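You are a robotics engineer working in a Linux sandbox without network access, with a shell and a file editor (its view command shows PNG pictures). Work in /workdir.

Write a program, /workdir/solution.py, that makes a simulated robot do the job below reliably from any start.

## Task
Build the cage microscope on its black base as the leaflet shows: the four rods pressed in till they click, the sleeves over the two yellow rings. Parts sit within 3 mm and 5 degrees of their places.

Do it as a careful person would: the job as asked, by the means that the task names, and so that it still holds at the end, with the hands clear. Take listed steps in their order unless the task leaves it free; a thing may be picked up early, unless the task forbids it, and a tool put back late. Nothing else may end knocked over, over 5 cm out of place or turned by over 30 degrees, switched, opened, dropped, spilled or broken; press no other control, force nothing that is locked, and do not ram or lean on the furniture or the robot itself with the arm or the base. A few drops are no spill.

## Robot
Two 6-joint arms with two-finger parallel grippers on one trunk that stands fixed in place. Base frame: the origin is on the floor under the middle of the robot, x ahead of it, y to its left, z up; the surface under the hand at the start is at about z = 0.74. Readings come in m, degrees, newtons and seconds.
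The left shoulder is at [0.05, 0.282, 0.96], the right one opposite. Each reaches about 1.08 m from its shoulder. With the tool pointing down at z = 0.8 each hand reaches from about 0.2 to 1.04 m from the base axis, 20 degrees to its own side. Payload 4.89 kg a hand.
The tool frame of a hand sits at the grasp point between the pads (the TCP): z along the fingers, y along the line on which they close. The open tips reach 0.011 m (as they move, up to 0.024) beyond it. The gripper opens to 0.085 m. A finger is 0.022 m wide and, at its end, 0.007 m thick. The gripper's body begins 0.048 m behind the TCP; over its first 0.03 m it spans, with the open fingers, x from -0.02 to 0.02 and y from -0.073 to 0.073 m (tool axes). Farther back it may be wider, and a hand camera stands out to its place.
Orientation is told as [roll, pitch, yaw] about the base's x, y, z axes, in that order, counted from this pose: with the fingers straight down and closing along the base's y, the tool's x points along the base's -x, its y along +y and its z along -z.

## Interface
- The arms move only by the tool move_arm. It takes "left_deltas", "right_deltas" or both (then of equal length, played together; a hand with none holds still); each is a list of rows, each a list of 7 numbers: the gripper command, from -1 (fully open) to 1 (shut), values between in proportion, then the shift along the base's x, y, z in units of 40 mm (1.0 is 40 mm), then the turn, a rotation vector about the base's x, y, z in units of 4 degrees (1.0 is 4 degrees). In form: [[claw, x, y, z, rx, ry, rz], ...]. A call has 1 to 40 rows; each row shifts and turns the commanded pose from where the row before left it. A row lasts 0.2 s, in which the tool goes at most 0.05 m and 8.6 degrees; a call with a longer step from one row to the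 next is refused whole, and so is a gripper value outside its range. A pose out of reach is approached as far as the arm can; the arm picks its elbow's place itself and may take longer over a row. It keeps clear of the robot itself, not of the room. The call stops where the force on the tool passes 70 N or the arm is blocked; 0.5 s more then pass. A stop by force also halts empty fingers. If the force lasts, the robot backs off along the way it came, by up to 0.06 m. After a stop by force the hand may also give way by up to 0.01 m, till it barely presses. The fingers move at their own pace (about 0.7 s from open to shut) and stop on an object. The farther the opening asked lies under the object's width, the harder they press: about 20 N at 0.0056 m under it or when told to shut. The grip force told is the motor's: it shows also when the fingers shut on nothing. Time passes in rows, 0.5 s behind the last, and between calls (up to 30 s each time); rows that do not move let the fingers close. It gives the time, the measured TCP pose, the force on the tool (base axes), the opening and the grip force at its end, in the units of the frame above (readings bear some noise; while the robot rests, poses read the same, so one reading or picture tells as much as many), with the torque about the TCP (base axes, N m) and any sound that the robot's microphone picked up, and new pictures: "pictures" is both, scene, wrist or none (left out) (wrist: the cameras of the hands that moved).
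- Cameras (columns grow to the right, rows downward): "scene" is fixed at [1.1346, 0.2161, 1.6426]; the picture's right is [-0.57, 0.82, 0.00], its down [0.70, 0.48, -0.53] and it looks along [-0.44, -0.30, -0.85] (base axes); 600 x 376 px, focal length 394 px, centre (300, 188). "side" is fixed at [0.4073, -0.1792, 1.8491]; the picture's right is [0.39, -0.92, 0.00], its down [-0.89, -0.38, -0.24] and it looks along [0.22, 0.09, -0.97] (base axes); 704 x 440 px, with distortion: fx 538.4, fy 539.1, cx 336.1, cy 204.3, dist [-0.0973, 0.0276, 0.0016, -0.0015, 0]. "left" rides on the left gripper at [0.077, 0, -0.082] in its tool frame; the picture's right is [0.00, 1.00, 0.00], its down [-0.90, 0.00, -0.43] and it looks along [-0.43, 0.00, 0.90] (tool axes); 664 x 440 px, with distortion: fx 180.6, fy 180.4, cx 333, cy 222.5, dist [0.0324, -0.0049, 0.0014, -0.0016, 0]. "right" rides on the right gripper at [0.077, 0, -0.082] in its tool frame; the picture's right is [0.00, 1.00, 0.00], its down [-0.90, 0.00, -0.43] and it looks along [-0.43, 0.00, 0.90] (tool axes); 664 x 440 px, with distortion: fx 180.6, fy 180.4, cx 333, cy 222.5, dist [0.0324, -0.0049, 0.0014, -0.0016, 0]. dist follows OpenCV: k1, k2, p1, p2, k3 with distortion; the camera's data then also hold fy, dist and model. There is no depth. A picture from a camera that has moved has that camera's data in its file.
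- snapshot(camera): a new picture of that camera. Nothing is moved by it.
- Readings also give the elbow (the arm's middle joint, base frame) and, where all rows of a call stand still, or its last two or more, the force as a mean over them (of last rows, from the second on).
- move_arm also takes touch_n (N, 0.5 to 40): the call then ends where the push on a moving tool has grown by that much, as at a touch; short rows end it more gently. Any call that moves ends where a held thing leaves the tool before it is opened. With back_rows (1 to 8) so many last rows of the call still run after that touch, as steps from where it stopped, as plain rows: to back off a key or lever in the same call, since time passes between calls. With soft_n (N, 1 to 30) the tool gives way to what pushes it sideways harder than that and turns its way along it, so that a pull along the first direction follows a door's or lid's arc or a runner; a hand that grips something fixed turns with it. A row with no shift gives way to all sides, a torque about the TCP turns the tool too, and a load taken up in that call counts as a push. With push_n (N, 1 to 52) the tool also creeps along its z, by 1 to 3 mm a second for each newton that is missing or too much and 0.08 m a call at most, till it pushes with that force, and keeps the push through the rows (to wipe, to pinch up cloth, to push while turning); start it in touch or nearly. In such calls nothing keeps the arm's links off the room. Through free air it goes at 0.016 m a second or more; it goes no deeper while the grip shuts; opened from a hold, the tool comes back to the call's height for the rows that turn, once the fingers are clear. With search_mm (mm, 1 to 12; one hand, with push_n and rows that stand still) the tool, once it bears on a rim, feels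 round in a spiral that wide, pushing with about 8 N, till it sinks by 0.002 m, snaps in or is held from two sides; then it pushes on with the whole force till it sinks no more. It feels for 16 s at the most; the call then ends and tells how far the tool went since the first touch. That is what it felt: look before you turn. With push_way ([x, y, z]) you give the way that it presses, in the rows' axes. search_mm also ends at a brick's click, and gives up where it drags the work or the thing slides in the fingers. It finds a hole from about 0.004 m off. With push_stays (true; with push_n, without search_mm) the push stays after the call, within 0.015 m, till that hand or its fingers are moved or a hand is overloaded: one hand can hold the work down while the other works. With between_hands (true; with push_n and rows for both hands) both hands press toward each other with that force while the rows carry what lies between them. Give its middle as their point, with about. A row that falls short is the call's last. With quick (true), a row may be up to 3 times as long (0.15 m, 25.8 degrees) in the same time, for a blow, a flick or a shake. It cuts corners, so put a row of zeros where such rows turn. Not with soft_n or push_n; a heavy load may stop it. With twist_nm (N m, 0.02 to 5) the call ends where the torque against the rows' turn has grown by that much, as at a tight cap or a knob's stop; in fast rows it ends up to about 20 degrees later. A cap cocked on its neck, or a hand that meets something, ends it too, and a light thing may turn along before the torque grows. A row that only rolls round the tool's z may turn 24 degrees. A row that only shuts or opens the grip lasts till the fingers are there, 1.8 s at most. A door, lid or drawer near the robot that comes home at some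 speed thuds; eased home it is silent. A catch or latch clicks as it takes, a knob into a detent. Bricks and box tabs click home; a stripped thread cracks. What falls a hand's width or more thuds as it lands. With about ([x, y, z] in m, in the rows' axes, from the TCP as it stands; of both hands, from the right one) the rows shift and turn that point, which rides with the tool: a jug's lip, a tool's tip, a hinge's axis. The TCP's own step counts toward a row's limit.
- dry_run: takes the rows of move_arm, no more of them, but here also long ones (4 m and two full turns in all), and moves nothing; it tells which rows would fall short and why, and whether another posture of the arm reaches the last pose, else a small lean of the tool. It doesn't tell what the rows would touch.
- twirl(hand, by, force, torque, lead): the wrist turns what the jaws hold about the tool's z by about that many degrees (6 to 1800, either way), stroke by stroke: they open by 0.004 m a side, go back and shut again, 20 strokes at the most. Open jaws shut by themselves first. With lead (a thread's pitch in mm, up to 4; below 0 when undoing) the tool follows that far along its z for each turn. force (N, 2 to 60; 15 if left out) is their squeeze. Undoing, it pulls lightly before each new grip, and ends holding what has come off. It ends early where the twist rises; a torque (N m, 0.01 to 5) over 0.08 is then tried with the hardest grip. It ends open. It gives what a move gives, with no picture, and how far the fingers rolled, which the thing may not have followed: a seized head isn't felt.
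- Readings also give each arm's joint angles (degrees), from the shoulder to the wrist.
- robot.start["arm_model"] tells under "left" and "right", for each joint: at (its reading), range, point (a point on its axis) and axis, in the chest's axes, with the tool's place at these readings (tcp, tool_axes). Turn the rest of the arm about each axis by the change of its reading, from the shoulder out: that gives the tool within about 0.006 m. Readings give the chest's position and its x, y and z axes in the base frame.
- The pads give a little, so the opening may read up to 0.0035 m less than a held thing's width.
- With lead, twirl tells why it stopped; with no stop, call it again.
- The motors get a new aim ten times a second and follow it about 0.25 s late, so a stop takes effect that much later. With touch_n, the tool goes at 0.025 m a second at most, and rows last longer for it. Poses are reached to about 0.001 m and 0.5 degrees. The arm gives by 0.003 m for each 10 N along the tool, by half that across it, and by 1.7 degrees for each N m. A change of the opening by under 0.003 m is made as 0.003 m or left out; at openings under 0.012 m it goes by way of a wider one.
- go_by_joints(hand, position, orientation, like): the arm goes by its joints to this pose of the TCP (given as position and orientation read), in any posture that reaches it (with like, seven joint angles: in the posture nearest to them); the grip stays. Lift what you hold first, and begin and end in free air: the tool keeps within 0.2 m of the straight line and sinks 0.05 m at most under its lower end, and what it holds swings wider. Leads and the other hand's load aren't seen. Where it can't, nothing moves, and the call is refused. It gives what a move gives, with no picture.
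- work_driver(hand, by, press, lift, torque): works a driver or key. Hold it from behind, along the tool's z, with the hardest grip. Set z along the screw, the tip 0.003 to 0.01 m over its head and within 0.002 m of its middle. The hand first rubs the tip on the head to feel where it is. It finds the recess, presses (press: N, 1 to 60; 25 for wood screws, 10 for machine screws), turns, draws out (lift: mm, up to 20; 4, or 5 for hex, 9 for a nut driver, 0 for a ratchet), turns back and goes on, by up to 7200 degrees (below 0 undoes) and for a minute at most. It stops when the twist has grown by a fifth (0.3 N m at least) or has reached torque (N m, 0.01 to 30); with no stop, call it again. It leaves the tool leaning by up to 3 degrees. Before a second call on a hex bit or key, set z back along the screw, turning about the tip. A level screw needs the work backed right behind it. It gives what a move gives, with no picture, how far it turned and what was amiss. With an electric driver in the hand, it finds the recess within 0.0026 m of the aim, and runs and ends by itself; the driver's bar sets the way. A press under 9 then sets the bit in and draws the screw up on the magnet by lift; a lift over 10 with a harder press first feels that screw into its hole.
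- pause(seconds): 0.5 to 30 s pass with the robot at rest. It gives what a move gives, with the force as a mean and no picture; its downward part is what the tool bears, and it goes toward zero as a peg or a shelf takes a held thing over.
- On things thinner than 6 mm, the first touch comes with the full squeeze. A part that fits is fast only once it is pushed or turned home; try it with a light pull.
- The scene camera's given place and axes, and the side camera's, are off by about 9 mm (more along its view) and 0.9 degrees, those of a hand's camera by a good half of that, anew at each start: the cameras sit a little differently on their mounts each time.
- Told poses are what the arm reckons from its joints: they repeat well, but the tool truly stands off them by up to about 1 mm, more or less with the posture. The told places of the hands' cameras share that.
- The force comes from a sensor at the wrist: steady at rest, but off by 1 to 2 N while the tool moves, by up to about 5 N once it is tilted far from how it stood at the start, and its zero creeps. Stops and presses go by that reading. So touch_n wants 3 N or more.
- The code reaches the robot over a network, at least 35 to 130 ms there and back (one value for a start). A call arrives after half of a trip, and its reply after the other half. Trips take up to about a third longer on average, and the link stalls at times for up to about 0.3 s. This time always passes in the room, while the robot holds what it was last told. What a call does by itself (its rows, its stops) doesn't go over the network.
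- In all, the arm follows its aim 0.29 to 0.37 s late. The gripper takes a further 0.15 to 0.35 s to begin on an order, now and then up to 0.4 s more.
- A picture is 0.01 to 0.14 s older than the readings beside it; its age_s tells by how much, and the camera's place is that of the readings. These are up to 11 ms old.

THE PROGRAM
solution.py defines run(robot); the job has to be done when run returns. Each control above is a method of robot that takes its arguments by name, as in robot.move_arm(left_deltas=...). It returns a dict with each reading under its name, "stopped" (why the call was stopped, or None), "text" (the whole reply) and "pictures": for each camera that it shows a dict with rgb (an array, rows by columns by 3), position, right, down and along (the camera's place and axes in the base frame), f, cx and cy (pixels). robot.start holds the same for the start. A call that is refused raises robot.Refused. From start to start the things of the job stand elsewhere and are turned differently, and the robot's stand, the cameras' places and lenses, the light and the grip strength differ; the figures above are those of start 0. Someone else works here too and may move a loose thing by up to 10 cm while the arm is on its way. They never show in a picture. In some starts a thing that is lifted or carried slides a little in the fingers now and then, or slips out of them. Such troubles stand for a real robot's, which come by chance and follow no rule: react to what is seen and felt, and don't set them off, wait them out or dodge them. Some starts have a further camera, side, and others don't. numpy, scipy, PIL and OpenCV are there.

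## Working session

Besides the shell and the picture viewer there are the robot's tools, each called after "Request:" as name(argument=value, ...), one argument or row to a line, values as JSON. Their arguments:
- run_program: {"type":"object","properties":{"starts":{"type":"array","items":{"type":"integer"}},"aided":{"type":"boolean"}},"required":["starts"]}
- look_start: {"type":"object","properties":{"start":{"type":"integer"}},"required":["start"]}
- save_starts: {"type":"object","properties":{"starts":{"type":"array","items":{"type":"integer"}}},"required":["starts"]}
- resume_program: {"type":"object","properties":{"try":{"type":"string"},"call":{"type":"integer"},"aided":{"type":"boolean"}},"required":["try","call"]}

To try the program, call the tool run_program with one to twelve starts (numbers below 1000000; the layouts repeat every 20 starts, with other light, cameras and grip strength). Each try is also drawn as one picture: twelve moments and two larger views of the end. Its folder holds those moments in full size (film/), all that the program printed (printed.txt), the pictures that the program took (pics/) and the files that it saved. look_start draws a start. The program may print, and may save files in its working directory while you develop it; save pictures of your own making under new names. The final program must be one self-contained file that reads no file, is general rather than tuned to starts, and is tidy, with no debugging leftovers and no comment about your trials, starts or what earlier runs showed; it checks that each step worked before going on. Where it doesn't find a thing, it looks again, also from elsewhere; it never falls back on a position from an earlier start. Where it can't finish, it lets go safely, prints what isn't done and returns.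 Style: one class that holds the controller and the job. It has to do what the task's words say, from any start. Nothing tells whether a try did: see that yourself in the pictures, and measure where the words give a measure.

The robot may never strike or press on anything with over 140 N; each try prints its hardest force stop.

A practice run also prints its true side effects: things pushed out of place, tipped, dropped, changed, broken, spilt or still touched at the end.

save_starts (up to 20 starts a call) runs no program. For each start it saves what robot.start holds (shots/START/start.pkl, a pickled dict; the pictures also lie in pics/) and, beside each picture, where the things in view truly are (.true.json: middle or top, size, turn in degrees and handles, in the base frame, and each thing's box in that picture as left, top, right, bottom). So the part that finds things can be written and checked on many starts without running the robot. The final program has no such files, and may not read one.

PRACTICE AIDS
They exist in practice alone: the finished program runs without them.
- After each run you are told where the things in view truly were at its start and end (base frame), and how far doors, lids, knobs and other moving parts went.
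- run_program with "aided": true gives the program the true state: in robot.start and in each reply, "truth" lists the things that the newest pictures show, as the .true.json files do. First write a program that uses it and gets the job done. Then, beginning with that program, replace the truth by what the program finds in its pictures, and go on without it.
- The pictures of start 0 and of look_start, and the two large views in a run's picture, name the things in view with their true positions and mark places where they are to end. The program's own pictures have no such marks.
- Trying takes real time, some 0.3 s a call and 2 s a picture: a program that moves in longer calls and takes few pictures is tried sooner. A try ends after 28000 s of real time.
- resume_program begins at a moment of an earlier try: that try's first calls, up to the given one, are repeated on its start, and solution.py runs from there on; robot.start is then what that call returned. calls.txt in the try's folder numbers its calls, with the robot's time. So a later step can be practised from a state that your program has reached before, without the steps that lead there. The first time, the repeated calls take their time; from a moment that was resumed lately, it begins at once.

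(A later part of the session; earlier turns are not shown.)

```bash
cd /workdir && sed -n 1,420p dev/job.py
```

```text
# ---------------------------------------------------------------- ways to hold things

def bearings(item):
    """The thing's pose told in each way that has its y axis about level, so that fingers can close along it."""
    axes = spin(*upended(item)[3:])
    for turn, flip in product(range(0, 360, item.kind.period or 15), (0, 180) if item.kind.two_ended else (0,)):
        turned = axes @ spin(turn, 0, flip)
        if abs(turned[2, 1]) < 0.6:
            angles = Rotation.from_matrix(turned).as_euler('ZXY', degrees=True).round(3)
            if abs(angles[0]) <= 125 and (abs(angles[2]) < 135 or not item.kind.two_ended):
                yield Record(**{**vars(item), 'pose': np.r_[item.pose[:3], angles]})


def grasp(item, pitch, station=0):
    """The tool's pose for taking a thing by its wide end, or a rod at a station from its middle, clear of its support."""
    width, height, bite = item.kind.width, item.kind.height, item.kind.bite
    if abs(item.pose[5]) < 30:
        station = height / 2 - bite + 8
    elif item.name != 'rod':
        station = max(height / 2 - min(bite, 16) + 4, 14.5 - height / 2)
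    angles = (*item.pose[3:5], pitch)
    position = item.pose[:3] + station * axis_of(item) - (tip_reach(width) - 8) * tool_axes(*angles)[:, 2]
    fingers = np.vstack([hand_blocks(gap)[:4].reshape(-1, 3) for gap in (width, width + 11)])
    support = placed(item.kind.corners, item.pose)[:, 2].min() + min(1.5, width / 15)
    sunk = max(support - position[2] - (fingers @ tool_axes(*angles)[2]).min(), 0)
    return np.r_[position + sunk * spin(*angles[:2])[:, 2], angles]


def purchase(item, pose):
    """What length of the thing's wide end lies between the pads at this pose of the tool."""
    piece, height = item.kind.shape[0], item.kind.height
    line = placed(lattice([0], [0], np.arange(piece.bottom, piece.top, 0.25) - height / 2)[0, 0], item.pose)
    x, _, z = ((line - pose[:3]) @ tool_axes(*pose[3:])).T
    return 0.25 * np.sum((np.abs(x) < 11) & (np.abs(tip_reach(item.kind.width) - 16 - z) < 16))


def best_rest(item, lean):
    """The tilt nearest upright at which a thing held at this lean can be set down, and the tool's pitch for that."""
    for tilt, sign in product(item.kind.tilts, (1, -1)):
        pitch = (sign * tilt - lean + 180) % 360 - 180
        if abs(pitch - np.clip(pitch, *PITCHES)) < 0.5 + 0.16 * tilt:
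            return sign * tilt, np.clip(pitch, *PITCHES)
    return 180, 0


# ---------------------------------------------------------------- the robot and its job

class MicroscopeBuilder:
    """Drives the two arms and builds the microscope. A step that goes wrong raises RuntimeError and is tried again."""

    def __init__(self, robot):
        self.robot, self.state = robot, robot.start
        self.shoulder = {hand: np.add(self.state['arm_model'][hand]['point'][0], self.state['chest position']) * 1e3
                         for hand in PARKED}
        self.gap = {hand: 85 for hand in PARKED}
        self.mount = {hand: np.zeros(6) for hand in PARKED}
        self.base = {hand: pose_at((680, -80), DECK) for hand in PARKED}
        self.aim, self.trim = {}, {}
        self.things, self.doubts, self.tried = [], [], []
        self.held, self.clicked = None, False
        self.todo = list(STEPS)
        self.hand = 'right'
        for hand in PARKED:
            self.adopt_pose(hand)

    # ------------------------------------------------------------ readings and plain moves

    def tool(self, hand=None):
        hand = hand or self.hand
        turn = Rotation.from_euler('xyz', self.state[hand + '_orientation'], degrees=True).as_matrix()
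        return np.array(self.state[hand + '_position']) * 1e3, turn * [-1, 1, -1]

    def force(self):
        return np.array(self.state.get(self.hand + '_mean force', self.state[self.hand + '_ft_force']))

    def opening(self):
        return self.state[self.hand + '_finger_gap'] * 1e3

    def here(self, z=None):
        pose = self.aim[self.hand].copy()
        pose[2] = pose[2] if z is None else z
        return pose

    def adopt_pose(self, hand):
        """Takes the measured pose as the aim."""
        position, axes = self.tool(hand)
        self.aim[hand] = np.r_[position, Rotation.from_matrix(axes * [-1, 1, -1]).as_euler('ZXY', degrees=True)]
        self.trim[hand] = np.zeros(6)

    def play(self, rows, **options):
        """Sends rows of shifts and turns to the working hand. True if they ended at a touch that was asked for."""
        claw = 1 - 2 * self.gap[self.hand] / 85
        rows = [[claw, *map(float, row / [40, 40, 40, 4, 4, 4])] for row in rows]
        self.state = self.robot.move_arm(**{self.hand + '_deltas': rows}, pictures='none', **options)
        why, text = self.state['stopped'], self.state['text']
        self.clicked |= any(line.startswith('heard') and 'snap' in line for line in text.splitlines())
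        if why and 'as much as was asked' in why:
            return True
        if why or 'out of reach' in text or 'would meet' in text:
            self.adopt_pose(self.hand)
            raise RuntimeError(why or 'the arm fell short of its aim')
        return False

    def move(self, *path, step=30, rest=1, touch=None):
        """Goes through the poses in rows of step mm at most. With touch (N), stops at a touch and returns True."""
        hand, rows = self.hand, []
        for start, goal in zip((self.here(), *path), path):
            count = int(max(1, np.ceil(np.linalg.norm((goal - start)[:3]) / step - 1e-6),
                            np.ceil(np.linalg.norm((goal - start)[3:]) / 7)))
            poses = np.linspace(start, goal, count + 1)
            rows += [np.r_[(b - a)[:3], turn_between(tool_axes(*a[3:]), tool_axes(*b[3:]))]
                     for a, b in zip(poses, poses[1:])]
        rows[0], self.trim[hand] = rows[0] + self.trim[hand], np.zeros(6)
        rows += [np.zeros(6)] * (0 if touch else rest)
        self.aim[hand] = np.array(goal, float)
        for first in range(0, len(rows), 40):
            if self.play(rows[first:first + 40], **({'touch_n': touch} if touch else {})):
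                way = unit((goal - start)[:3])
                self.aim[hand][:3] += way * ((self.tool()[0] - goal[:3]) @ way)
                return True
        if np.linalg.norm(self.force()) < 1.8:
            position, axes = self.tool()
            error = np.r_[goal[:3] - position, turn_between(axes, tool_axes(*goal[3:]))]
            scatter = np.repeat([0.5, 0.25], 3)
            self.trim[hand] = np.clip(error - 0.7 * np.clip(error, -scatter, scatter), -1.5, 1.5)
        return False

    def rise(self, by, **options):
        return self.move(self.here() + by * UP, **options)

    def grip(self, gap):
        """Sets the opening; 0 shuts the fingers on what is between them."""
        gap = round(min(gap, 85))
        if gap != self.gap[self.hand]:
            self.gap[self.hand] = gap
            self.play([np.zeros(6)] * 2)

    def look(self):
        picture = self.robot.snapshot(camera=self.hand)['pictures'][self.hand]
        return make_view(picture, self.mount[self.hand], self.tool(), self.opening(), self.base[self.hand])

    # ------------------------------------------------------------ the room, and ways through it

    def beyond_reach(self, hand, pose):
        """How much too far from the shoulder a pose is."""
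        wrist = pose[:3] - 242 * tool_axes(*pose[3:])[:, 2] - self.shoulder[hand]
        reach = np.sqrt(max(813 ** 2 - wrist[2] ** 2, 0)) + 100 - 1.2 * np.hypot(*pose[4:])
        return np.linalg.norm(wrist[:2]) - np.hypot(reach, 134)

    def within_reach(self, pose):
        outward = unit(pose[:2] - self.shoulder[self.hand][:2])
        return np.r_[pose[:2] - outward * max(self.beyond_reach(self.hand, pose), 0), pose[2:]]

    def lift(self, by):
        self.move(self.within_reach(self.here() + by * UP), step=12)

    def heights(self, margin, without=None):
        return height_map([item for item in self.things if item is not without], self.base['right'], margin)

    @staticmethod
    def depth(points, pose, height_at, floor=TABLE):
        """How far points of the tool frame would stick into things at this pose; below 0 they are clear."""
        points = pose[:3] + points @ tool_axes(*pose[3:]).T
        return (np.maximum(height_at(points), floor) - points[:, 2]).max()

    def travel(self, goal):
        """Goes to the goal, or as near above it as is clear. What is held is carried low over the table."""
        start, height_at, hand = self.here(), self.heights(10), hand_points(round(self.opening()))

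        def lowest(pose):
            if not self.held:
                return pose[2] + self.depth(hand, pose, height_at, LOOSE_TOP) + 12
            leeway = 45 if self.held.item.name == 'rod' else 12
            return pose[2] + max(self.depth(hand, pose, height_at) + 12, self.depth(self.load(), pose, height_at) + leeway)

        path = np.linspace(start, goal, int(max(apart(start, goal) / 22, np.abs(goal - start)[3:].max() / 6)) + 2)
        needed = np.array([lowest(pose) for pose in path])
        z = np.max([needed, np.r_[needed[1:], 0], np.r_[0, needed[:-1]]], axis=0)
        z = np.maximum(z, min(start[2], goal[2]) if self.held else path[:, 2])
        path[:, 2] = np.minimum(np.maximum.accumulate(z), np.maximum.accumulate(z[::-1])[::-1])
        path = [self.within_reach(pose) for pose in [*path, pose_at(goal, max(goal[2], needed[-1]), *goal[3:])]]
        self.move(*(path if path[0][2] > start[2] else path[1:]), step=25 if self.held else 35)

    def use(self, hand):
        """Makes this the working hand, with the other one out of its way."""
        for other, place in PARKED.items():
            if other != hand and np.abs(self.aim[other] - place).max() > 5:
                self.hand = other
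                self.travel(np.array(place, float))
        self.hand = hand

    def use_for(self, point):
        """Makes a hand that has this point well within its reach the working hand, and opens it wide."""
        self.use(min(PARKED, key=lambda hand: max(self.beyond_reach(hand, pose_at(point, 900)), -70) + (hand != self.hand)))
        self.grip(85)

    def look_from(self, xy, z, yaw=0):
        """A view with the camera at this place, or as near as the arm gets."""
        self.travel(np.r_[np.r_[xy, z] - tool_axes(yaw) @ [77, 0, -82], yaw, 0, 0])
        return self.look()

    # ------------------------------------------------------------ finding things

    def locate_base(self):
        self.use('right')
        for xy in ((600, -70), (520, -70), (600, -220), (600, 80)):
            self.move(self.here(1000), pose_at(xy, 1000, pitch=-15))
            base, match = find_base(self.look())
            if match > 0.6:
                self.base = {hand: base for hand in PARKED}
                self.things = [resting('base', base, TABLE, base[3])]
                self.things[0].loose = False
                return
        raise RuntimeError('the base is nowhere to be seen')

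    def survey(self, hand, spots=((-130, 120), (-130, 360), (0, 360), (0, 120))):
        """Views from above of this hand's half of the bay."""
        self.use(hand)
        self.grip(85)
        side = 1 if hand == 'left' else -1
        return [self.look_from(self.base[hand][:2] + [x, side * y], 1012) for x, y in spots]

    def calibrate_hand(self, hand):
        """Learns from the rings how the camera sits and where this arm has the base. Returns its survey."""
        views = self.survey(hand)
        close, middle = [], self.base[hand][:2]
        self.move(self.within_reach(pose_at(middle, self.here()[2])))
        for turn in (0, 20, -20):
            for back, z, yaw in ((0, 820, -90), (0, 820, 0), (0, 820, 90), (77, 850, 90), (77, 850, 0), (77, 850, -90)):
                self.travel(pose_at(middle + back * spin(yaw + turn)[:2, 0], z, yaw + turn))
                close.append(self.look())
            mount, base, misfit = calibrate(close + views, self.base[hand])
            if misfit < 0.4:
                self.mount[hand], self.base[hand] = mount, base
                self.move(self.within_reach(self.here(930)))
                return [mounted(view, mount) for view in views]
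        raise RuntimeError(f'the {hand} camera does not make out the yellow rings')

    def loose(self, name):
        return [item for item in self.things if item.name == name and item.loose]

    def lacking(self, name):
        wanted = 1 if name in ('rack', 'stand') else sum(step.name == name for step in self.todo)
        return max(wanted - len(self.loose(name)), 0)

    def discard(self, item):
        self.things = [other for other in self.things if other is not item]

    def supports(self, plates=True):
        return [item for item in self.things if item.name in ('base', 'rack', 'stand') or plates and 'plate' in item.name]

    def uncluttered(self, views, sought=None):
        """The views less the known things, but for the one sought and those that others can lie on."""
        spared = [sought, *self.supports()]
        clutter = bodies_of([item for item in self.things if not any(item is other for other in spared)])
        return [masked(view, clutter) for view in views]

    def ground(self):
        grid = level_grid(*(BAY + self.base['right'][:2]), 2.5, TABLE)
        grid[..., 2] = height_map(self.supports(), self.base['right'], 0)(grid)
        return grid

    def has_room(self, item, height_at):
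        """Whether a thing's core would be clear of the leaflet and of what the height map holds."""
        core = placed(0.6 * item.kind.corners, item.pose)
        return item.pose[0] < self.base['right'][0] + BAY[1, 0] - 16 and (height_at(core) < core[:, 2]).all()

    def find_standing(self, views, names, least):
        """Takes up the lacking things of these kinds that plainly stand on the table."""
        views, ground = self.uncluttered(views), self.ground()
        found = [item for name in names if self.lacking(name) for item in sightings(views, name, ground, fallen=False)]
        for item in sorted(found, key=lambda item: -item.score):
            if item.score > least and self.lacking(item.name) and self.heights(2)(item.pose) <= TABLE:
                self.things.append(item)

    def find_standing_rods(self, views, least):
        holes = [(spot_on(rack.pose, place), RACK_FLOOR) for rack in self.loose('rack') for place in RACK_HOLES]
        holes += [(spot_on(self.base['right'], step.place), step.seat) for step in self.todo[:1] if step.name == 'rod']
        for rod in (resting('rod', *hole) for hole in holes):
            near = nearest_views(views, rod.pose)
            if self.lacking('rod') and len(near) > 1 and all(apart(rod.pose, other.pose) > 10 for other in self.loose('rod')):
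                if fit(near, rod, ridge_score, (3, 3, 0), rounds=2).score > least:
                    self.things.append(rod)

    def find_fallen(self, views, name):
        """Looks closely at the likeliest places for a lacking thing that may rest anywhere and anyhow."""
        views, ground = self.uncluttered(views), self.ground()
        solid = height_map(self.supports(plates=False), self.base['right'], 0)
        hunches = fallen_rods(views, ground) if name == 'rod' else sightings(views, name, ground, fallen=True)
        hunches = sorted((item for item in hunches if item.score > 0.25 and self.has_room(item, solid)), key=lambda item: -item.score)
        for _ in range(3):
            spent = [(item, 1) for item in self.loose(name)] + [entry for entry in self.doubts if entry[0].name == name]
            hunches = [item for item in hunches if sum(doubt for other, doubt in spent if apart(item.pose, other.pose) < 20) < 1]
            if hunches and self.lacking(name):
                self.inspect(hunches[0], solid)

    def inspect(self, hunch, solid):
        """Looks at a hunch from three sides. A place that shows nothing, or keeps coming up, is not looked at again."""
        self.things.append(hunch)
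        try:
            self.use_for(hunch.pose)
            views = []
            for yaw in (-80, 0, 80):
                self.travel(pose_at(hunch.pose, hunch.pose[2] + 60, yaw))
                views.append(self.look())
        finally:
            self.discard(hunch)
        floors = np.unique(height_map(self.supports(), self.base['right'], 0)(hunch.pose[:2] + circle(12)).round())
        found = [item for item in identify(self.uncluttered(views), hunch, floors)
                 if item.score > 0.25 and item.evidence > 5 and self.has_room(item, solid)]
        self.things += found[:1]
        self.doubts.append((hunch, 0.4 if found else 1))

    def take_stock(self, views):
        """Strikes the things that the views show to be gone from their places, and seeks all that are lacking."""
        for item in [item for item in self.things if item.loose and not (item.name == 'rod' and stands(item))]:
            near = nearest_views(self.uncluttered(views, item), item.pose)
            if len(near) > 1 and slide(near, item, presence(item), 3, 2).score < 0.5 * item.score:
                self.discard(item)
        if self.lacking('rack'):
            self.things = [item for item in self.things if not (item.name == 'rod' and item.loose and stands(item))]
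        self.find_standing(views, ('rack', 'stand'), 0.5)
        self.find_standing_rods(views, 0.4)
        for name in PARTS:
            if self.lacking(name):
                self.find_fallen(views, name)

    def search(self, name, point=None):
        """Looks round a point, then all over the bay and again from elsewhere, till no such thing is lacking."""
        if point is not None:
            self.use_for(point)
            self.take_stock([self.look_from(point[:2] + offset, 985) for offset in ((-70, -70), (-70, 70), (30, 0))])
        for spots in (((-130, 120), (-130, 360), (0, 360), (0, 120)), ((-190, 30), (-190, 240), (-60, 450), (50, 240), (50, 30))):
            if self.lacking(name):
                self.take_stock(self.survey('left', spots) + self.survey('right', spots))

    def find(self, name):
        """A loose thing of this kind: one that has fallen first, else the nearest to the base."""
        if not self.loose(name):
            self.doubts = []
            self.search(name)
        if not self.loose(name):
            raise RuntimeError(f'no {name} is to be seen')
        goal = self.shoulder['right'] if name == 'rod' else self.base['right']
        return min(self.loose(name), key=lambda item: (stands(item), apart(item.pose, goal)))

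    # ------------------------------------------------------------ taking things

    def held_axis(self):
        """The way that the held thing's top points, in the tool frame."""
        return tool_axes(0).T @ spin(0, 0, self.held.lean)[:, 2]

    def load(self):
        """Points of the held thing, in the tool frame."""
        sought = self.held.item.kind
        points = np.vstack([sought.corners + [0, 0, sought.height / 2], lattice([0], [0], np.arange(0, sought.height, 8))[0, 0]])
        return self.held.foot + points @ spin(0, 0, self.held.lean).T @ tool_axes(0)

    def foot(self):
        position, axes = self.tool()
        return position + axes @ self.held.foot

    def pose_with_foot_at(self, xy, z, yaw, tilt=0):
        angles = yaw, 0, (tilt - self.held.lean + 180) % 360 - 180
        axes = self.tool()[1] if np.abs(self.here()[3:] - angles).max() < 0.01 else tool_axes(*angles)
        return np.r_[np.r_[xy[:2], z] - axes @ self.held.foot, angles]

    def entry(self, hand, step):
        """The upright tool's pose with a step's part just over the place where it enters."""
        sought = KINDS[step.name]
        yaw = self.base[hand][3] + 45 * np.sign(step.place[0] * step.place[1])
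        z = step.rim + 35 + sought.height - sought.bite + tip_reach(sought.width)
        return pose_at(spot_on(self.base[hand], step.place), z, yaw)

    def plan_grasp(self, item, step):
        """The hand, the thing's bearing, the pitch and the station that leave most room and call for the fewest regrasps."""
        points = hand_points(round(item.kind.width + 11))
        maps = [(self.heights(2, item), 30), (self.heights(8, item), 3)]
        stations = (0, 20, 40) if item.name == 'rod' else (0,)
        plans = []
        for bearing in bearings(item):
            yaw, roll, tilt = bearing.pose[3:]
            for pitch, station in product((0, -20, 20, *PITCHES), stations):
                pose = grasp(bearing, pitch, station)
                regrasps = (tilt != 0 or pitch != 0) + round(abs(best_rest(item, tilt - pitch)[0]) / 90)
                cost = sum(weight * np.clip(self.depth(points, pose, height_at), 0, 30) for height_at, weight in maps)
                cost += 100 * max(4 - purchase(bearing, pose), 0) + 130 * regrasps
                cost += abs(yaw) / 10 + 2 * abs(roll) + abs(pitch) / 2 + station / 4
                for hand, side in (('left', 1), ('right', -1)):
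                    beyond = max(self.beyond_reach(hand, pose + 35 * UP), 0)
                    across = max((self.base[hand][1] - pose[1]) * side, 0)
                    handed_on = not regrasps and self.beyond_reach(hand, self.entry(hand, step)) > 0
                    failures = sum(hand == other and np.abs(pose - former).max() < 12 for other, former in self.tried)
                    total = cost + 300 * beyond + across / 10 + 100 * handed_on + 200 * failures + 5 * (hand != self.hand)
                    plans.append((total, hand, bearing, pitch, station))
        return min(plans, key=lambda plan: plan[0])[1:]

    def close_on(self, item, pitch):
        """Shuts the fingers on a thing and notes how it sits in them."""
        position, axes = self.tool()
        self.grip(0)
        if abs(self.opening() - item.kind.width) > 1.2:
            raise RuntimeError(f'the fingers missed the {item.name}')
        foot = item.pose[:3] - axis_of(item) * item.kind.height / 2
        self.held = Record(item=item, foot=(foot - position) @ axes * [1, 0, 1], lean=item.pose[5] - pitch)

    def holds(self):
        return self.held and abs(self.opening() - self.held.item.kind.width) < 2

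    def check_hold(self):
        if not self.holds():
            raise RuntimeError(f'the {self.held.item.name} has left the fingers')

    def pick(self, item, step):
        """Takes a thing from where it rests, going by a close view of it."""
        hand, bearing, pitch, station = self.plan_grasp(item, step)
        self.use(hand)
        self.grip(item.kind.width + 11)
```

```bash
cd /workdir && sed -n 420,729p dev/job.py
```

```text
        self.grip(item.kind.width + 11)
        pose = grasp(bearing, pitch, station)
        self.tried.append((hand, pose))
        self.travel(pose + 35 * UP)
        self.discard(item)
        views = [self.look()]
        seen = slide(views, bearing, presence(item), 7, 3)
        if seen.score < 0.4 * item.score or np.linalg.norm(np.cross((seen.pose - item.pose)[:3], axis_of(item))) > 5:
            self.tried.pop()
            raise RuntimeError(f'the {item.name} is not where it was')
        bearing.pose = refine(views, seen).pose
        pose = grasp(bearing, pitch, station)
        away = np.r_[spin(*pose[3:5])[:, 2], 0, 0, 0]
        self.move(pose + 25 * away, step=15)
        if self.move(pose, step=5, touch=5):
            if self.here()[2] > pose[2] + 2:
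                raise RuntimeError(f'something is in the way to the {item.name}')
            self.rise(0.7)
        self.close_on(bearing, pitch)
        self.tried.pop()
        self.move(self.here() + 20 * away, step=10)
        self.check_hold()

    def grip_rod(self, rod, yaw):
        """Comes down over a standing rod, the tool leaning as the rod does, and shuts the fingers on it."""
        pose = grasp(thing('rod', np.r_[rod.pose[:3], yaw, rod.pose[4:]]), rod.pose[5])
        self.move(pose_at(pose, self.here()[2], *pose[3:]))
        if self.move(pose, step=5, touch=5):
            raise RuntimeError('something is in the way to the rod')
        self.close_on(rod, rod.pose[5])

    def draw_rod(self, rod, hand):
        """Draws a rod from the rack."""
        self.use(hand)
        self.grip(24)
        views = []
        for yaw in (70, 0):
            self.travel(pose_at(rod.pose, ROD_TOP + 36, yaw))
            views.append(self.look())
        rack = self.find('rack')
        seen = slide(views, rack, colour_score, 5, 2)
        if seen.score < 0.4 * rack.score:
            raise RuntimeError('the rack is not where it was')
        rack.pose = refine(views, seen).pose
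        hole = min((spot_on(rack.pose, place) for place in RACK_HOLES), key=lambda xy: apart(xy, rod.pose))
        top = fit(views, resting('rod', hole, RACK_FLOOR), edge_score, (6, 6, 0), rounds=4, steps=15, above=ROD_TOP - 8)
        lean = (top.pose[0] - hole[0]) / (ROD_TOP - RACK_TOP + 10)
        self.discard(rod)
        self.grip_rod(thing('rod', pose_at(hole + [47 * lean, 0], rod.pose[2], pitch=np.degrees(lean))), 0)
        self.rise(45, step=10)
        self.check_hold()

    # ------------------------------------------------------------ setting things down

    def release(self, item, loose=True):
        """Lets go of the held thing, which then rests as given."""
        item.score, item.loose = min(self.held.item.score, 0.7), loose
        self.held = None
        self.things.append(item)
        self.grip(item.kind.width + (8 if item.name == 'rod' else 5))

    def lower_to(self, z, press=5):
        """Lowers the held thing till its foot is at this height or meets something. True at a touch."""
        if self.foot()[2] - z > 14 and self.rise(z + 10 - self.foot()[2], step=3, touch=press + 3):
            return True
        return self.rise(z - self.foot()[2], step=1, touch=press)

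    def free_spots(self):
        """Spots on the table that both hands reach, the roomiest and nearest first."""
        grid = level_grid(*(self.base['right'][:2] + [(-170, -260), (100, 260)]), 10, TABLE)
        room = cv2.distanceTransform((self.heights(4)(grid) <= TABLE).astype(np.uint8), cv2.DIST_L2, 5) * 10
        worth = np.minimum(room, 75) - apart(grid, self.here()) / 30
        return [spot for spot in grid.reshape(-1, 3)[np.argsort(-worth.ravel())][:400]
                if all(self.beyond_reach(hand, pose_at(spot, 900)) < -20 for hand in PARKED)]

    def roomiest(self, spots, poses_for):
        """The spot and yaw at which the hand is clear in all poses that poses_for(spot, yaw) gives, and the load in the first."""
        points, height_at = hand_points(round(self.held.item.kind.width + 11)), self.heights(6)
        best = np.inf, None, None
        for spot, yaw in product(spots, (0, 30, -30, 60, -60, 90, -90, 120, -120)):
            poses = poses_for(spot, yaw)
            cost = max(self.depth(self.load(), poses[0], height_at) - 3, *(self.depth(points, pose, height_at) - 3 for pose in poses),
                       *(self.beyond_reach(self.hand, pose + 35 * UP) + 15 for pose in poses))
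            best = min(best, (cost, spot, yaw), key=lambda choice: choice[0])
            if cost <= 0:
                break
        return best

    def set_down(self):
        """Sets the held thing on a free spot, as near upright as the wrist allows and ready to be taken again."""
        item, lean = self.held.item, self.held.lean
        tilt, pitch = best_rest(item, lean)
        if item.name == 'rod' and not tilt:
            return self.return_rod()
        sunk = self.depth(self.load(), pose_at(MIDDLE, TABLE, pitch=pitch), lambda points: TABLE)
        middle = self.held.foot + self.held_axis() * item.kind.height / 2

        def poses_for(spot, yaw):
            first = pose_at(spot[:2] - (tool_axes(yaw, 0, pitch) @ middle)[:2], TABLE + sunk, yaw, 0, pitch)
            return first, grasp(resting(item.name, spot, TABLE, yaw, tilt), np.clip(tilt, *PITCHES))

        _, spot, yaw = self.roomiest(self.free_spots()[::3], poses_for)
        pose = poses_for(spot, yaw)[0]
        self.travel(pose + 20 * UP)
        self.check_hold()
        if not self.move(pose + 8 * UP, step=4, touch=5):
            self.move(pose - 4 * UP, step=1, touch=3)
        self.release(resting(item.name, spot, TABLE, yaw, tilt))
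        self.lift(LOOSE_TOP + 10 - TABLE)

    # ------------------------------------------------------------ fitting things together

    def feel(self, xy, rim, doubt=0.9):
        """Gets the held thing's foot into its fit at xy: comes down on the rim, then hops to the likeliest spot left."""
        yaw = self.here()[3]
        for above in (12, 8):
            self.move(self.pose_with_foot_at(xy, rim + above, yaw), step=12)
        if not self.rise(-12, step=1, touch=4):
            return
        self.settle_on(rim)
        top = self.foot()[2]
        offsets = level_grid((-6, -6), (6.01, 6.01), 0.1, 0)
        odds = (1 + (((offsets @ spin(yaw))[..., :2] / (doubt, 0.5)) ** 2).sum(-1) / 3) ** -2.5
        for hop in range(int(24 * doubt)):
            odds *= 1 - 0.9 * np.exp(-(apart(offsets, self.foot()[:2] - xy) / 0.55) ** 4)
            best = offsets.reshape(-1, 3)[cv2.GaussianBlur(odds, (0, 0), 3.5).argmax(), :2]
            over = self.pose_with_foot_at(xy + best, top + 1.5, yaw)
            detour = over + [2 * (-1) ** hop, 2 * (-1) ** (hop // 2), 0, 0, 0, 0]
            self.move(*[self.here(over[2])] * 2, detour, over, over, *(over - down * UP for down in (1, 2, 3, 4)), rest=2)
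            self.check_hold()
            if self.foot()[2] < top - 0.7:
                self.rise(-3, step=1, rest=2)
                if self.foot()[2] < top - 3:
                    return
        raise RuntimeError(f'the {self.held.item.name} does not go in')

    def settle_on(self, z, slack=2):
        """The held thing's foot touches at this height. True if that shows it to have slid in the fingers."""
        slid = self.foot()[2] - z
        if abs(slid) > slack:
            self.held.foot -= slid * self.held_axis()
        return abs(slid) > 2

    def sight_rod(self):
        """Looks at the held rod over the bare table, and corrects where its foot is and how it leans."""
        self.travel(self.pose_with_foot_at(self.free_spots()[0], TABLE + 45, self.here()[3]))
        self.check_hold()
        ahead, axes = -spin(self.here()[3])[:, 0], self.tool()[1]
        offset = foot_offset(self.look(), self.foot(), ahead)
        self.held.lean += np.degrees(offset / np.linalg.norm(self.held.foot - [0, 0, 12]))
        self.held.foot += offset * ahead @ axes

    def enter_rod(self, hole, middle, face, yaw):
        """Puts the held rod into a hole. A touch on the face beside the hole tells how far it stands out of the fingers."""
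        beside = hole + 14 * unit(hole - middle[:2])
        self.travel(self.pose_with_foot_at(beside, face + 45, yaw))
        self.check_hold()
        self.move(self.pose_with_foot_at(beside, face + 45, yaw))
        if not self.rise(-55, step=2.5, touch=4):
            raise RuntimeError('the rod does not reach down to its hole')
        askew = self.settle_on(face, slack=0) or self.held.lean != 0
        self.rise(12)
        if askew:
            self.sight_rod()
            self.travel(self.pose_with_foot_at(hole, face + 45, yaw))
        self.feel(hole, face, 1.6 if askew else 0.9)

    def rod_yaw(self, hole, floor):
        """How cramped the hand is, and its yaw, with the held rod down in a hole."""
        cramped, _, yaw = self.roomiest([hole], lambda xy, yaw: [self.pose_with_foot_at(xy, z, yaw) for z in (ROD_TOP + 5, floor)])
        return cramped, yaw

    def leave_rod(self, hole, floor, loose=True):
        self.release(resting('rod', hole, floor), loose)
        self.move(self.here(ROD_TOP + 40), step=15)

    def return_rod(self):
        """Puts the held rod into the rack's empty hole that is nearest to the right arm."""
        rack = self.find('rack')
        holes = [spot_on(rack.pose, place) for place in RACK_HOLES]
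        hole = min((xy for xy in holes if all(apart(xy, rod.pose) > 10 for rod in self.loose('rod'))),
                   key=lambda xy: apart(xy, self.shoulder['right']))
        self.enter_rod(hole, rack.pose, RACK_TOP, self.rod_yaw(hole, RACK_FLOOR)[1] if self.held.lean else 0)
        self.lower_to(RACK_FLOOR - 2)
        self.leave_rod(hole, RACK_FLOOR)

    def press_rod(self, step):
        """Presses the held rod, which stands in its hole, till it clicks."""
        self.clicked = False
        self.lower_to(step.seat - 2, press=6)
        for _ in range(25):
            if self.clicked or self.force()[2] > 55:
                break
            self.rise(-3, step=1, rest=2)
        self.rise(max(self.force()[2], 0) / 2, rest=2)
        if not self.clicked and not self.rise(6, step=1, touch=4):
            raise RuntimeError('the rod has not clicked in')
        self.leave_rod(spot_on(self.base[self.hand], step.place), step.seat, loose=False)

    def fit_rod(self, step):
        """Brings a rod to its hole from the rack, or from where it fell, and presses it home."""
        hand = 'left' if self.beyond_reach('left', self.entry('left', step)) < -10 else 'right'
        for _ in range(6):
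            placed_already = [rod for rod in self.loose('rod') if stands(rod) and apart(rod.pose, self.entry(hand, step)) < 5]
            if placed_already:
                self.use(hand)
                self.grip(24)
                self.travel(pose_at(self.entry(hand, step), ROD_TOP + 36, self.entry(hand, step)[3]))
                self.discard(placed_already[0])
                self.grip_rod(resting('rod', self.entry(hand, step), step.seat), self.here()[3])
                return self.press_rod(step)
            rod = self.find('rod')
            if not stands(rod):
                self.pick(rod, step)
            else:
                self.draw_rod(rod, hand if self.beyond_reach(hand, pose_at(rod.pose, ROD_TOP + 36)) < -12 else 'left')
            entry = self.entry(self.hand, step)
            cramped, yaw = self.rod_yaw(entry[:2], step.seat) if self.held.lean else (self.hand != hand, entry[3])
            if best_rest(rod, self.held.lean)[0] or cramped > 0:
                self.set_down()
                continue
            self.enter_rod(entry[:2], self.base[self.hand], DECK, yaw)
            if not self.held.lean:
                return self.press_rod(step)
            self.lower_to(step.seat - 2, press=4)
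            self.leave_rod(entry[:2], step.seat)
        raise RuntimeError('no hand gets a rod to its hole')

    def fetch(self, step):
        """Gets the step's part upright into an upright hand that reaches its place."""
        for _ in range(6):
            self.pick(self.find(step.name), step)
            if stands(self.held.item) and not self.held.lean and self.beyond_reach(self.hand, self.entry(self.hand, step)) <= 0:
                return
            self.set_down()
        raise RuntimeError(f'no hand gets the {step.name} to its place')

    def fit_part(self, step):
        """Brings a part to its place and lowers it to its seat, or as far as the rods let the hand down."""
        self.fetch(step)
        entry = self.entry(self.hand, step)
        xy, yaw = entry[:2], entry[3]
        self.travel(self.pose_with_foot_at(xy, step.rim + 20, yaw))
        self.check_hold()
        lowest = step.seat - 2
        if any(item.name == 'rod' and not item.loose for item in self.things):
            lowest = max(lowest, ROD_TOP - PALM + 1.5 - self.held.foot[2])
        if lowest < step.rim - 4:
            self.feel(xy, step.rim)
        else:
            for above in (8, 4):
                self.move(self.pose_with_foot_at(xy, lowest + above, yaw), step=10)
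        self.lower_to(lowest)
        self.check_hold()
        if self.foot()[2] > max(lowest, step.seat) + 4:
            raise RuntimeError(f'the {step.name} sticks above its seat')
        self.release(resting(step.name, xy, step.seat, self.base[self.hand][3]), loose=False)
        self.lift(45)
        self.check_seated(step)

    def check_seated(self, step):
        self.look()

    # ------------------------------------------------------------ the job

    def recover(self, step):
        """Frees the hand after a setback, and looks for what has been lost or moved."""
        where = self.tool()[0]
        if self.holds():
            self.lift(25)
            self.set_down()
        else:
            self.held = None
            self.grip(KINDS[step.name].width + 11)
            self.lift(35)
            self.search(step.name, where)

    def build(self):
        self.locate_base()
        views = self.calibrate_hand('right') + self.calibrate_hand('left')
        self.find_standing(views, ('rack', 'stand'), 0.5)
        self.find_standing_rods(views, 0.15)
        self.find_standing(views, [name for name in PARTS if name != 'rod'], 0.56)
        self.take_stock(views)
        while self.todo:
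            step = self.todo[0]
            for attempt in range(8):
                try:
                    if attempt:
                        self.recover(step)
                    (self.fit_rod if step.name == 'rod' else self.fit_part)(step)
                    break
                except RuntimeError as setback:
                    print(f'Setback: {setback}.')
            else:
                raise RuntimeError(f'the {step.name} could not be fitted')
            self.todo.pop(0)
            self.doubts, self.tried = [], []

    def run(self):
        try:
            self.build()
            print('The microscope is built.')
        except (RuntimeError, self.robot.Refused) as trouble:
            print(f'Stopped: {trouble}. Not done:', ', '.join(step.name for step in self.todo))
        self.use(None)


def run(robot):
    MicroscopeBuilder(robot).run()
```

```bash
cd /workdir && sed -n 300,345p dev/vis.py; cat dev/tail.py; cat ck.py lg.py t9.py; ls runs | tail -20
```

```text
    x, y = np.moveaxis(np.clip(local[..., :2] / np.maximum(local[..., 2:], 1.0), -2.2, 2.2), -1, 0)
    k1, k2, p1, p2, k3 = view.dist[:5]
    r2 = x * x + y * y
    radial = 1 + r2 * (k1 + r2 * (k2 + r2 * k3))
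    bent = np.stack([x * radial + 2 * p1 * x * y + p2 * (r2 + 2 * x * x),
                     y * radial + 2 * p2 * x * y + p1 * (r2 + 2 * y * y)], -1)
    return bent * view.focal + view.centre


def sample(image, pixels):
    return cv2.remap(image, np.asarray(pixels, np.float32), None, cv2.INTER_LINEAR)


def mounted(view, mount):
    """The view with its camera shifted and turned on its mount."""
    origin, axes = view.told
    turn = Rotation.from_rotvec(mount[3:], degrees=True).as_matrix()
    return Record(**{**vars(view), 'origin': origin + mount[:3] @ axes, 'axes': turn.T @ axes})


def masked(view, bodies):
    """The view less the pixels that these convex bodies cover."""
    clear = view.clear.copy()
    for corners in bodies:
        hull = cv2.convexHull(project(view, corners).round().astype(np.int32))
        cv2.polylines(cv2.fillConvexPoly(clear, hull, 0), [hull], True, 0, 2)
    return Record(**{**vars(view), 'clear': clear})


def make_view(picture, mount, tool, gap, middle):
    """A picture with its camera, the pixels that the hand leaves clear, and its colours relative to the table."""
    told = np.array(picture['position']) * 1e3, np.array([picture[k] for k in ('right', 'down', 'along')])
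    rgb = np.asarray(picture['rgb'], np.float32) + 6
    view = Record(told=told, focal=np.array([picture['f'], picture.get('fy', picture['f'])]), rgb=rgb,
                  centre=np.array([picture['cx'], picture['cy']]), dist=picture.get('dist', np.zeros(5)),
                  clear=np.ones(rgb.shape[:2], np.float32))
    view = masked(mounted(view, mount), tool[0] + hand_blocks(gap)[:7] @ tool[1].T)

    pixels = project(view, level_grid(*(BAY + middle[:2]), 8, TABLE))
    on_table = sample(rgb, pixels)[sample(view.clear, pixels) > 0.99]
    table = np.median(on_table if len(on_table) else rgb[view.clear > 0], axis=0)
    small = cv2.resize(rgb / table, None, fx=0.25, fy=0.25, interpolation=cv2.INTER_AREA)
    level = small.mean(-1, keepdims=True)
    plain = (np.abs(small / level - 1).max(-1, keepdims=True) < 0.06) & (np.abs(np.log(level)) < 0.3)
    weight = cv2.GaussianBlur(plain.astype(np.float32), (0, 0), 8)[..., None]
    light = (cv2.GaussianBlur(small * plain, (0, 0), 8) + 0.02) / (weight + 0.02)


# DEBUG
import pickle, time, traceback
np.set_printoptions(precision=1, suppress=True, linewidth=200)
cv2.setNumThreads(1)
DBG = open('dbg.txt', 'w')
_print = print
CUR = []
def print(*a, **k):
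    if CUR and str(a[0]).startswith('Setback'): a = (f'[{CUR[0].n} s{20 - len(CUR[0].todo)}]', *a)
    if 'file' not in k: _print(*a, file=DBG, flush=True); a = [str(x)[:110] for x in a]
    _print(*a, **k)
class Debug(MicroscopeBuilder):
    def __init__(self, robot):
        self.log = []; self.n = 0; self.tag = []; self.truth = None; CUR.append(self)
        super().__init__(robot)
    def say(self, *a):
        print(f"[{self.n} t{self.state['time_s']:.0f} {(self.hand or '-')[0]}]", *a, flush=True, file=DBG)
    def play(self, rows, **o):
        self.n += 1
        try: return super().play(rows, **o)
        except RuntimeError: self.say('at', self.here(), self.tag, self.force(), round(self.opening(), 1)); raise
        finally:
            h = [l for l in self.state['text'].splitlines() if l.startswith('heard')]
            if h: self.say(*h)
    def look(self):
        self.n += 1
        r = self.robot.snapshot(camera=self.hand); pic = r['pictures'][self.hand]
        self.truth = r.get('truth')
        self.log.append(dict(n=self.n, pic={k: (cv2.imencode('.png', v)[1] if k == 'rgb' else v) for k, v in pic.items()}, hand=self.hand, mount=self.mount[self.hand], tool=self.tool(), gap=self.opening(), base=self.base[self.hand], truth=self.truth, tag=list(self.tag), step=20 - len(self.todo),
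                             held=self.held and (self.held.item.name, self.held.foot.copy(), self.held.lean), things=self.listing(),
                             memo=dict(aim=dict(self.aim), trim=dict(self.trim), gap=dict(self.gap), mount=dict(self.mount), base=dict(self.base))))
        return make_view(pic, self.mount[self.hand], self.tool(), self.opening(), self.base[self.hand])
    def listing(self): return [(t.name, t.pose.copy(), None, t.loose, t.score) for t in self.things]
    def brief(self, t): return f'{t.name} {t.pose} s{t.score:.2f} e{getattr(t, "evidence", 0):.0f}'
def wrap(name, after=None):
    f = getattr(MicroscopeBuilder, name)
    def g(self, *a, **k):
        tag = self.tag; tag.append(name)
        try:
            n = self.n; r = f(self, *a, **k)
            if after: after(self, n, r, *a)
            return r
        finally: tag.pop()
    setattr(Debug, name, g)
wrap('calibrate_hand', lambda s, n, r, h: s.say('cal', s.mount[h], s.base[h][:4]))
wrap('take_stock', lambda s, n, r, *a: s.say('stock', {k: s.lacking(k) for k in KINDS if k != 'base' and s.lacking(k)}))
wrap('inspect', lambda s, n, r, h, *a: s.say('inspect', s.brief(h), '->', 'decoy' if s.doubts[-1][1] == 1 else s.brief(s.things[-1])))
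wrap('pick', lambda s, n, r, *a: s.say('picked', s.held.item.name, s.held.item.pose, s.here()[3:], s.held.foot, round(s.opening(), 1)))
wrap('draw_rod', lambda s, n, r, *a: s.say('drew rod', s.held.item.pose, s.held.foot))
wrap('sight_rod', lambda s, n, r, *a: s.say('sighted', s.held.foot, round(s.held.lean, 1)))
wrap('feel', lambda s, n, r, xy, *a: s.say('  in after', s.n - n - 3, s.foot()[:2] - xy, s.held.foot))
wrap('lower_to', lambda s, n, r, z: s.say('  down', r, round(s.foot()[2] - z, 1), s.force()))
for name in ('check_seated', 'search', 'survey', 'travel', 'enter_rod'): wrap(name)
for name in ('set_down', 'return_rod', 'recover'): wrap(name, lambda s, n, r, *a, name=name: s.say('did', name, s.here(), s.brief(s.things[-1])))
def run(robot):
    x = Debug(robot); t = time.process_time()
    try: x.run()
    except Exception: traceback.print_exc(file=__import__('sys').stdout)
    print('cpu', round(time.process_time() - t))
    pickle.dump(x.log, open('log.pkl', 'wb'))
"""usage: ck.py RUNPREFIX : end state from the last truth in the log + setbacks"""
import sys,glob,re
from lg import *
for d in sorted(glob.glob(f'/workdir/runs/{sys.argv[1]}_*')):
    print('==',d.split('/')[-1])
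    for l in open(d+'/dbg.txt'):
        if re.search('Setback|inspect|did |sighted|Stopped|Error|\\] at |stock \\{.+\\}|heard: (?!snap)|dropp',l) or re.search(r'in after (\d\d|[7-9])',l): print('  ',l.rstrip()[:int(sys.argv[2]) if len(sys.argv)>2 else 170])
import pickle,glob,numpy as np,cv2,sys
sys.path.insert(0,'/workdir/dev')
np.set_printoptions(precision=1,suppress=True,linewidth=200)
import vis
from mont import mont
NAME={'lamp puck':'lamp','opal diffuser':'diffuser','short cage sleeve':'short sleeve','long cage sleeve':'long sleeve','green cage plate':'green plate','red cage plate':'red plate','blue cage plate':'blue plate','specimen cell':'cell','cage objective':'objective','draw tube':'draw tube','cage eyepiece':'eyepiece','eyepiece cover':'cover'}
def load(run): return pickle.load(open(glob.glob(f'/workdir/runs/{run}*/log.pkl')[0],'rb'))
def rgb(e): return cv2.imdecode(e['pic']['rgb'],1)
def view(e): return vis.make_view({**e['pic'],'rgb':rgb(e)},e['mount'],e['tool'],e['gap'],e['base'])
def things(e):
    out=[]
    for name,pose,rest,loose,score in e['things']:
        t=vis.thing(name,pose) if len(pose)==6 else vis.resting(name,pose,pose[2],pose[3],0 if rest=='upright' else 90)
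        t.loose=loose; t.score=score; t.sure=rest is True; out.append(t)
    return out
def bgr(e,label=True):
    im=rgb(e)[::-1,::-1,::-1].copy()
    if label: cv2.putText(im,f"{e['n']} {e['hand'][0]} {str(e['tag'][-1:])[:20]}",(4,16),0,0.5,(0,0,255),1)
    return im
def overlay(v,item,half=40,S=4,dots=True,at=None,text=''):
    m=vis.project(v,item.pose[:3] if at is None else np.array(at,float)).astype(int)-half; m=np.clip(m,-590,900)
    im=np.pad(v.rgb-6,((600,900),(600,900),(0,0)))[m[1]+600:m[1]+600+2*half,m[0]+600:m[0]+600+2*half,::-1]
    im=cv2.resize((255*(im/255)**.8).astype(np.uint8),None,fx=S,fy=S,interpolation=cv2.INTER_CUBIC)
    if dots and item:
        c=vis.contour(v,item); px=vis.project(v,vis.placed(c.points,item.pose))
        for p,w,k in zip(px,c.coloured,c.crisp):
            if w or k: cv2.circle(im,tuple(int(q) for q in((p-m+.5)*S-.5).round()),1,(0,0,255) if w else (255,255,0),-1)
    im=im[::-1,::-1].copy(); cv2.putText(im,text,(2,12),0,0.4,(255,0,255),1); return im
def crop(e,p,half=50,S=4): return overlay(view(e),None,half,S,at=p,text=str(e['n']))
def show(L,ns,cols=2,scale=1): mont([bgr(e) for e in L if e['n'] in ns],'/workdir/v/a.png',cols,scale)
if __name__=='__main__':
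    L=load(sys.argv[1]); a,b=int(sys.argv[2]),int(sys.argv[3]); ns=[e['n'] for e in L if a<=e['n']<=b]; print(ns); show(L,ns,2,float(sys.argv[4]) if len(sys.argv)>4 else 1)
import pickle,glob,numpy as np,cv2,sys,time
sys.path.insert(0,'/workdir/dev')
np.set_printoptions(precision=1,suppress=True,linewidth=200)
from main import *
from lg import NAME
cv2.setNumThreads(1)
def starts(): return sorted(int(f.split('start')[1].split('/')[0]) for f in glob.glob('/workdir/runs/01[78]_start*/data.pkl'))
def data(s): return pickle.load(open(glob.glob(f'/workdir/runs/01[78]_start{s}/data.pkl')[0],'rb'))
def views(S,tags=None):
    cals=pickle.load(open('/workdir/cals.pkl','rb')); out=[]
    for s in data(S)['shots']:
        if tags and s['tag'] not in tags: continue
        m,B=cals[S,s['hand']]; v=make_view(s['pic'],m,s['tool'],s['gap'],B)
        v.truth=s['truth']; v.base=pose_at(B,DECK,B[3]); out.append(v)
    return out
def fake(S):
  st=pickle.load(open(f'shots/{S%20}/start.pkl','rb')); return MicroscopeBuilder(Record(start=st))
def one(S):
  V=views(S,('survey',)); B=V[0].base; x=fake(S); x.base={h:B for h in PARKED}; x.things=[resting('base',B,TABLE,B[3])]; x.things[0].loose=False
  ins=[]
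  x.inspect=lambda h,solid:(ins.append((h.name,h.pose.round().tolist(),round(float(h.score),2))),x.things.append(h))
  t=time.time()
  x.find_standing(V, ('rack', 'stand'), 0.5); x.find_standing_rods(V, 0.15); x.find_standing(V, [name for name in PARTS if name != 'rod'], 0.7); x.take_stock(V); t=time.time()-t
  T={(NAME[t['name']],tuple(t['centre'])):t for v in V for t in v.truth}; bad=[]
  for (n,c),tt in T.items():
    if not any(i.name==n and apart(i.pose,np.array(c)*1e3)<4 and (not stands(i))==(tt['tilt']>30) for i in x.things): bad.append((n,c))
  low=min((round(float(i.score),2),i.name) for i in x.things)
  t2=time.time(); plans=[]
  for step in STEPS:
    if step.name=='rod':
      r=x.find('rod'); x.discard(r); x.things.append(resting('rod',spot_on(B,step.place),step.seat)); x.things[-1].loose=False; continue
    if not x.loose(step.name): continue
    i=x.find(step.name); h,b,p,st=x.plan_grasp(i,step); g=grasp(b,p,st); d=x.depth(hand_points(round(i.kind.width+11)),g,x.heights(2,i))
    plans.append(h[0]+('!%d'%d if d>0 else '')+('p%d'%p if p else '')+('>' if x.beyond_reach(h,x.entry(h,step))>0 else ''))
    x.discard(i); x.things.append(resting(step.name,spot_on(B,step.place),step.seat)); x.things[-1].loose=False
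  return S,round(t),'bad',bad,'ins',ins,low,' '.join(plans),round(time.time()-t2)
if __name__=='__main__':
  from multiprocessing import Pool
  for r in Pool(2).map(one,starts()): print(*r)
019_start21
020_start20
020_start26
020_start27
020_start28
020_start34
020_start37
021_start20
022_start21
022_start28
022_start34
022_start37
023_start20
023_start27
024_start27
024_start28
024_start37
024_start42
024_start43
024_start45
```

```bash
cd /workdir && tail -n +1 runs/024_start28/dbg.txt | cut -c1-200 | tail -70; ls runs/024_start28 runs/024_start28/film
```

```text
[60 t134 r]   in after 0 [-0.  -0.2] [ 0.4 -0.  41.2]
[61 t137 r]   down True 2.2 [-1.2 -0.8  0.8]
[71 t153 r] picked diffuser [ 644.3 -369.9  745.5    0.     0.     0. ] [0. 0. 0.] [-0.5 -0.  25.8] 30.4
[75 t163 r]   in after 0 [-0.3 -0.2] [-0.5 -0.  25.8]
[76 t166 r]   down False 2.7 [-1.  -0.5  4.1]
[89 t193 l] drew rod [633.  280.3 813.    0.    0.    1.1] [ 0.3  0.  93.1]
[98 t215 l]   in after 2 [ 0.4 -0.2] [ 0.3  0.  93.1]
[99 t217 l]   down False 2.5 [-0.5  0.2  3.4]
[100 t219 l] heard: snap
[112 t244 l] drew rod [678.2 280.1 813.    0.    0.    0.8] [ 0.7  0.  93.3]
[119 t261 l]   in after 0 [-0.5 -0.7] [ 0.7  0.  93.5]
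[120 t264 l]   down False 2.1 [0.1 0.  3.4]
[122 t267 l] heard: snap
[134 t290 l] drew rod [723.  280.2 813.    0.    0.    1. ] [ 0.6 -0.  93.6]
[143 t312 l]   in after 2 [0.4 0. ] [ 0.6  0.  93.6]
[144 t315 l]   down False 2.1 [-0.6  0.2  4. ]
[145 t317 l] heard: snap
[157 t340 l] drew rod [768.2 280.4 813.    0.    0.    1.3] [ 0.7 -0.  93.4]
[164 t357 l]   in after 0 [-0.5 -0.4] [ 0.7 -0.  93.5]
[165 t360 l]   down False 2.3 [-0.3  0.8  4. ]
[167 t364 l] heard: snap
[177 t380 l] picked short sleeve [616.  -15.7 752.5   0.    0.    0. ] [0. 0. 0.] [-0.  -0.  34.6] 13.9
[181 t389 l]   in after 0 [-0.2 -0.4] [-0.  -0.  34.6]
[183 t397 l]   down False -0.5 [ 0.1  0.  -0.6]
[194 t420 r] picked short sleeve [615.2 -84.9 752.5   0.    0.    0. ] [0. 0. 0.] [ 0.1 -0.  34. ] 13.9
[200 t434 r]   in after 2 [-0.2 -0.1] [ 0.1 -0.  34. ]
[202 t442 r]   down False 0.6 [-1.1  1.2 -0.3]
[213 t465 l] picked green plate [801.   99.8 745.  -14.1   0.    0. ] [-14.1   0.    0. ] [ 0.8  0.  23. ] 54.1
[217 t474 l]   in after 0 [ 0.3 -0.5] [ 0.8  0.  23. ]
[219 t482 l]   down False 0.9 [-0.7  0.1 -0.6]
[230 t504 r] picked cell [566.3 -89.6 747.5   0.    0.    0. ] [0. 0. 0.] [ 0.5  0.  34.7] 26.7
[231 t506 r] at [658.6 -46.9 921.9  -0.    0.1   0. ] ['travel'] [-0.8 -0.6 -0.3] 0.0
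[231 s9] Setback: stopped in row 10 (right hand): the held thing left the tool; the commanded pose is now the measured one.
[246 t534 r] inspect cell [645.6 -20.9 747.5   0.    0.    0. ] s0.97 e0 -> cell [645.5 -20.7 747.5   0.    0.    0. ] s0.91 e62
[252 t553 r] inspect objective [ 556.4 -227.   756.5    0.     0.   180. ] s0.37 e0 -> objective [ 554.5 -235.6  753.   239.3    0.    79. ] s0.25 e12
[252 t553 r] stock {}
[252 t553 r] did recover [ 556.4 -227.   817.    80.     0.     0. ] objective [ 554.5 -235.6  753.   239.3    0.    79. ] s0.25 e12
[257 s9] Setback: something is in the way to the cell.
[271 t592 r] inspect cell [645.3 -20.9 747.5   0.    0.    0. ] s0.95 e0 -> cell [645.5 -20.8 747.5   0.    0.    0. ] s0.90 e60
[271 t592 r] stock {}
[271 t592 r] did recover [645.3 -20.9 902.2  80.    0.    0. ] cell [645.5 -20.8 747.5   0.    0.    0. ] s0.90 e60
[277 s9] Setback: something is in the way to the cell.
[291 t637 l] inspect cell [644.6 -20.1 747.5   0.    0.    0. ] s0.97 e0 -> cell [644.9 -20.  747.5   0.    0.    0. ] s0.92 e65
[291 t637 l] stock {}
[291 t637 l] did recover [644.6 -20.1 902.2  80.    0.    0. ] cell [644.9 -20.  747.5   0.    0.    0. ] s0.92 e65
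[296 s9] Setback: something is in the way to the cell.
[304 t661 l] stock {'cell': 1}
[321 t694 r] stock {'cell': 1}
[343 t749 r] stock {'cell': 1}
[343 t749 r] did recover [842.3 -50.7 930.    0.    0.    0. ] objective [ 554.5 -235.6  753.   239.3    0.    79. ] s0.25 e12
[367 t812 r] inspect cell [644.8 -20.9 747.5   0.    0.    0. ] s0.90 e0 -> cell [645.5 -20.8 747.5   0.    0.    0. ] s0.91 e61
[367 t812 r] stock {}
[372 s9] Setback: something is in the way to the cell.
[386 t851 r] inspect cell [645.3 -21.  747.5   0.    0.    0. ] s0.96 e0 -> cell [645.5 -20.9 747.5   0.    0.    0. ] s0.91 e62
[386 t851 r] stock {}
[386 t851 r] did recover [645.3 -21.  902.2  80.    0.    0. ] cell [645.5 -20.9 747.5   0.    0.    0. ] s0.91 e62
[392 s9] Setback: something is in the way to the cell.
[406 t895 l] inspect cell [644.5 -20.  747.5   0.    0.    0. ] s0.97 e0 -> cell [644.8 -20.2 747.5   0.    0.    0. ] s0.93 e65
[406 t895 l] stock {}
[406 t895 l] did recover [644.5 -20.  902.2  80.    0.    0. ] cell [644.8 -20.2 747.5   0.    0.    0. ] s0.93 e65
[412 s9] Setback: something is in the way to the cell.
[420 t926 r] stock {'cell': 1}
[438 t967 r] stock {'cell': 1}
[460 t1021 r] stock {'cell': 1}
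[460 t1021 r] did recover [842.3 -50.7 930.    0.    0.    0. ] objective [ 554.5 -235.6  753.   239.3    0.    79. ] s0.25 e12
[484 t1084 r] inspect cell [645.  -20.7 747.5   0.    0.    0. ] s0.91 e0 -> cell [645.5 -20.8 747.5   0.    0.    0. ] s0.90 e61
[484 t1084 r] stock {}
[489 s9] Setback: something is in the way to the cell.
Stopped: the cell could not be fitted. Not done: cell, short sleeve, short sleeve, red plate, objective, long sleeve, long sleeve, blue plate, draw tube, eyepiece, cover
cpu 88
runs/024_start28:
calls.txt
dbg.txt
film
film.png
log.pkl
pics
printed.txt
solution.py

runs/024_start28/film:
00_0s.png
01_40s.png
02_81s.png
03_137s.png
04_203s.png
05_288s.png
06_357s.png
07_491s.png
08_681s.png
09_846s.png
10_993s.png
11_1104s.png
```

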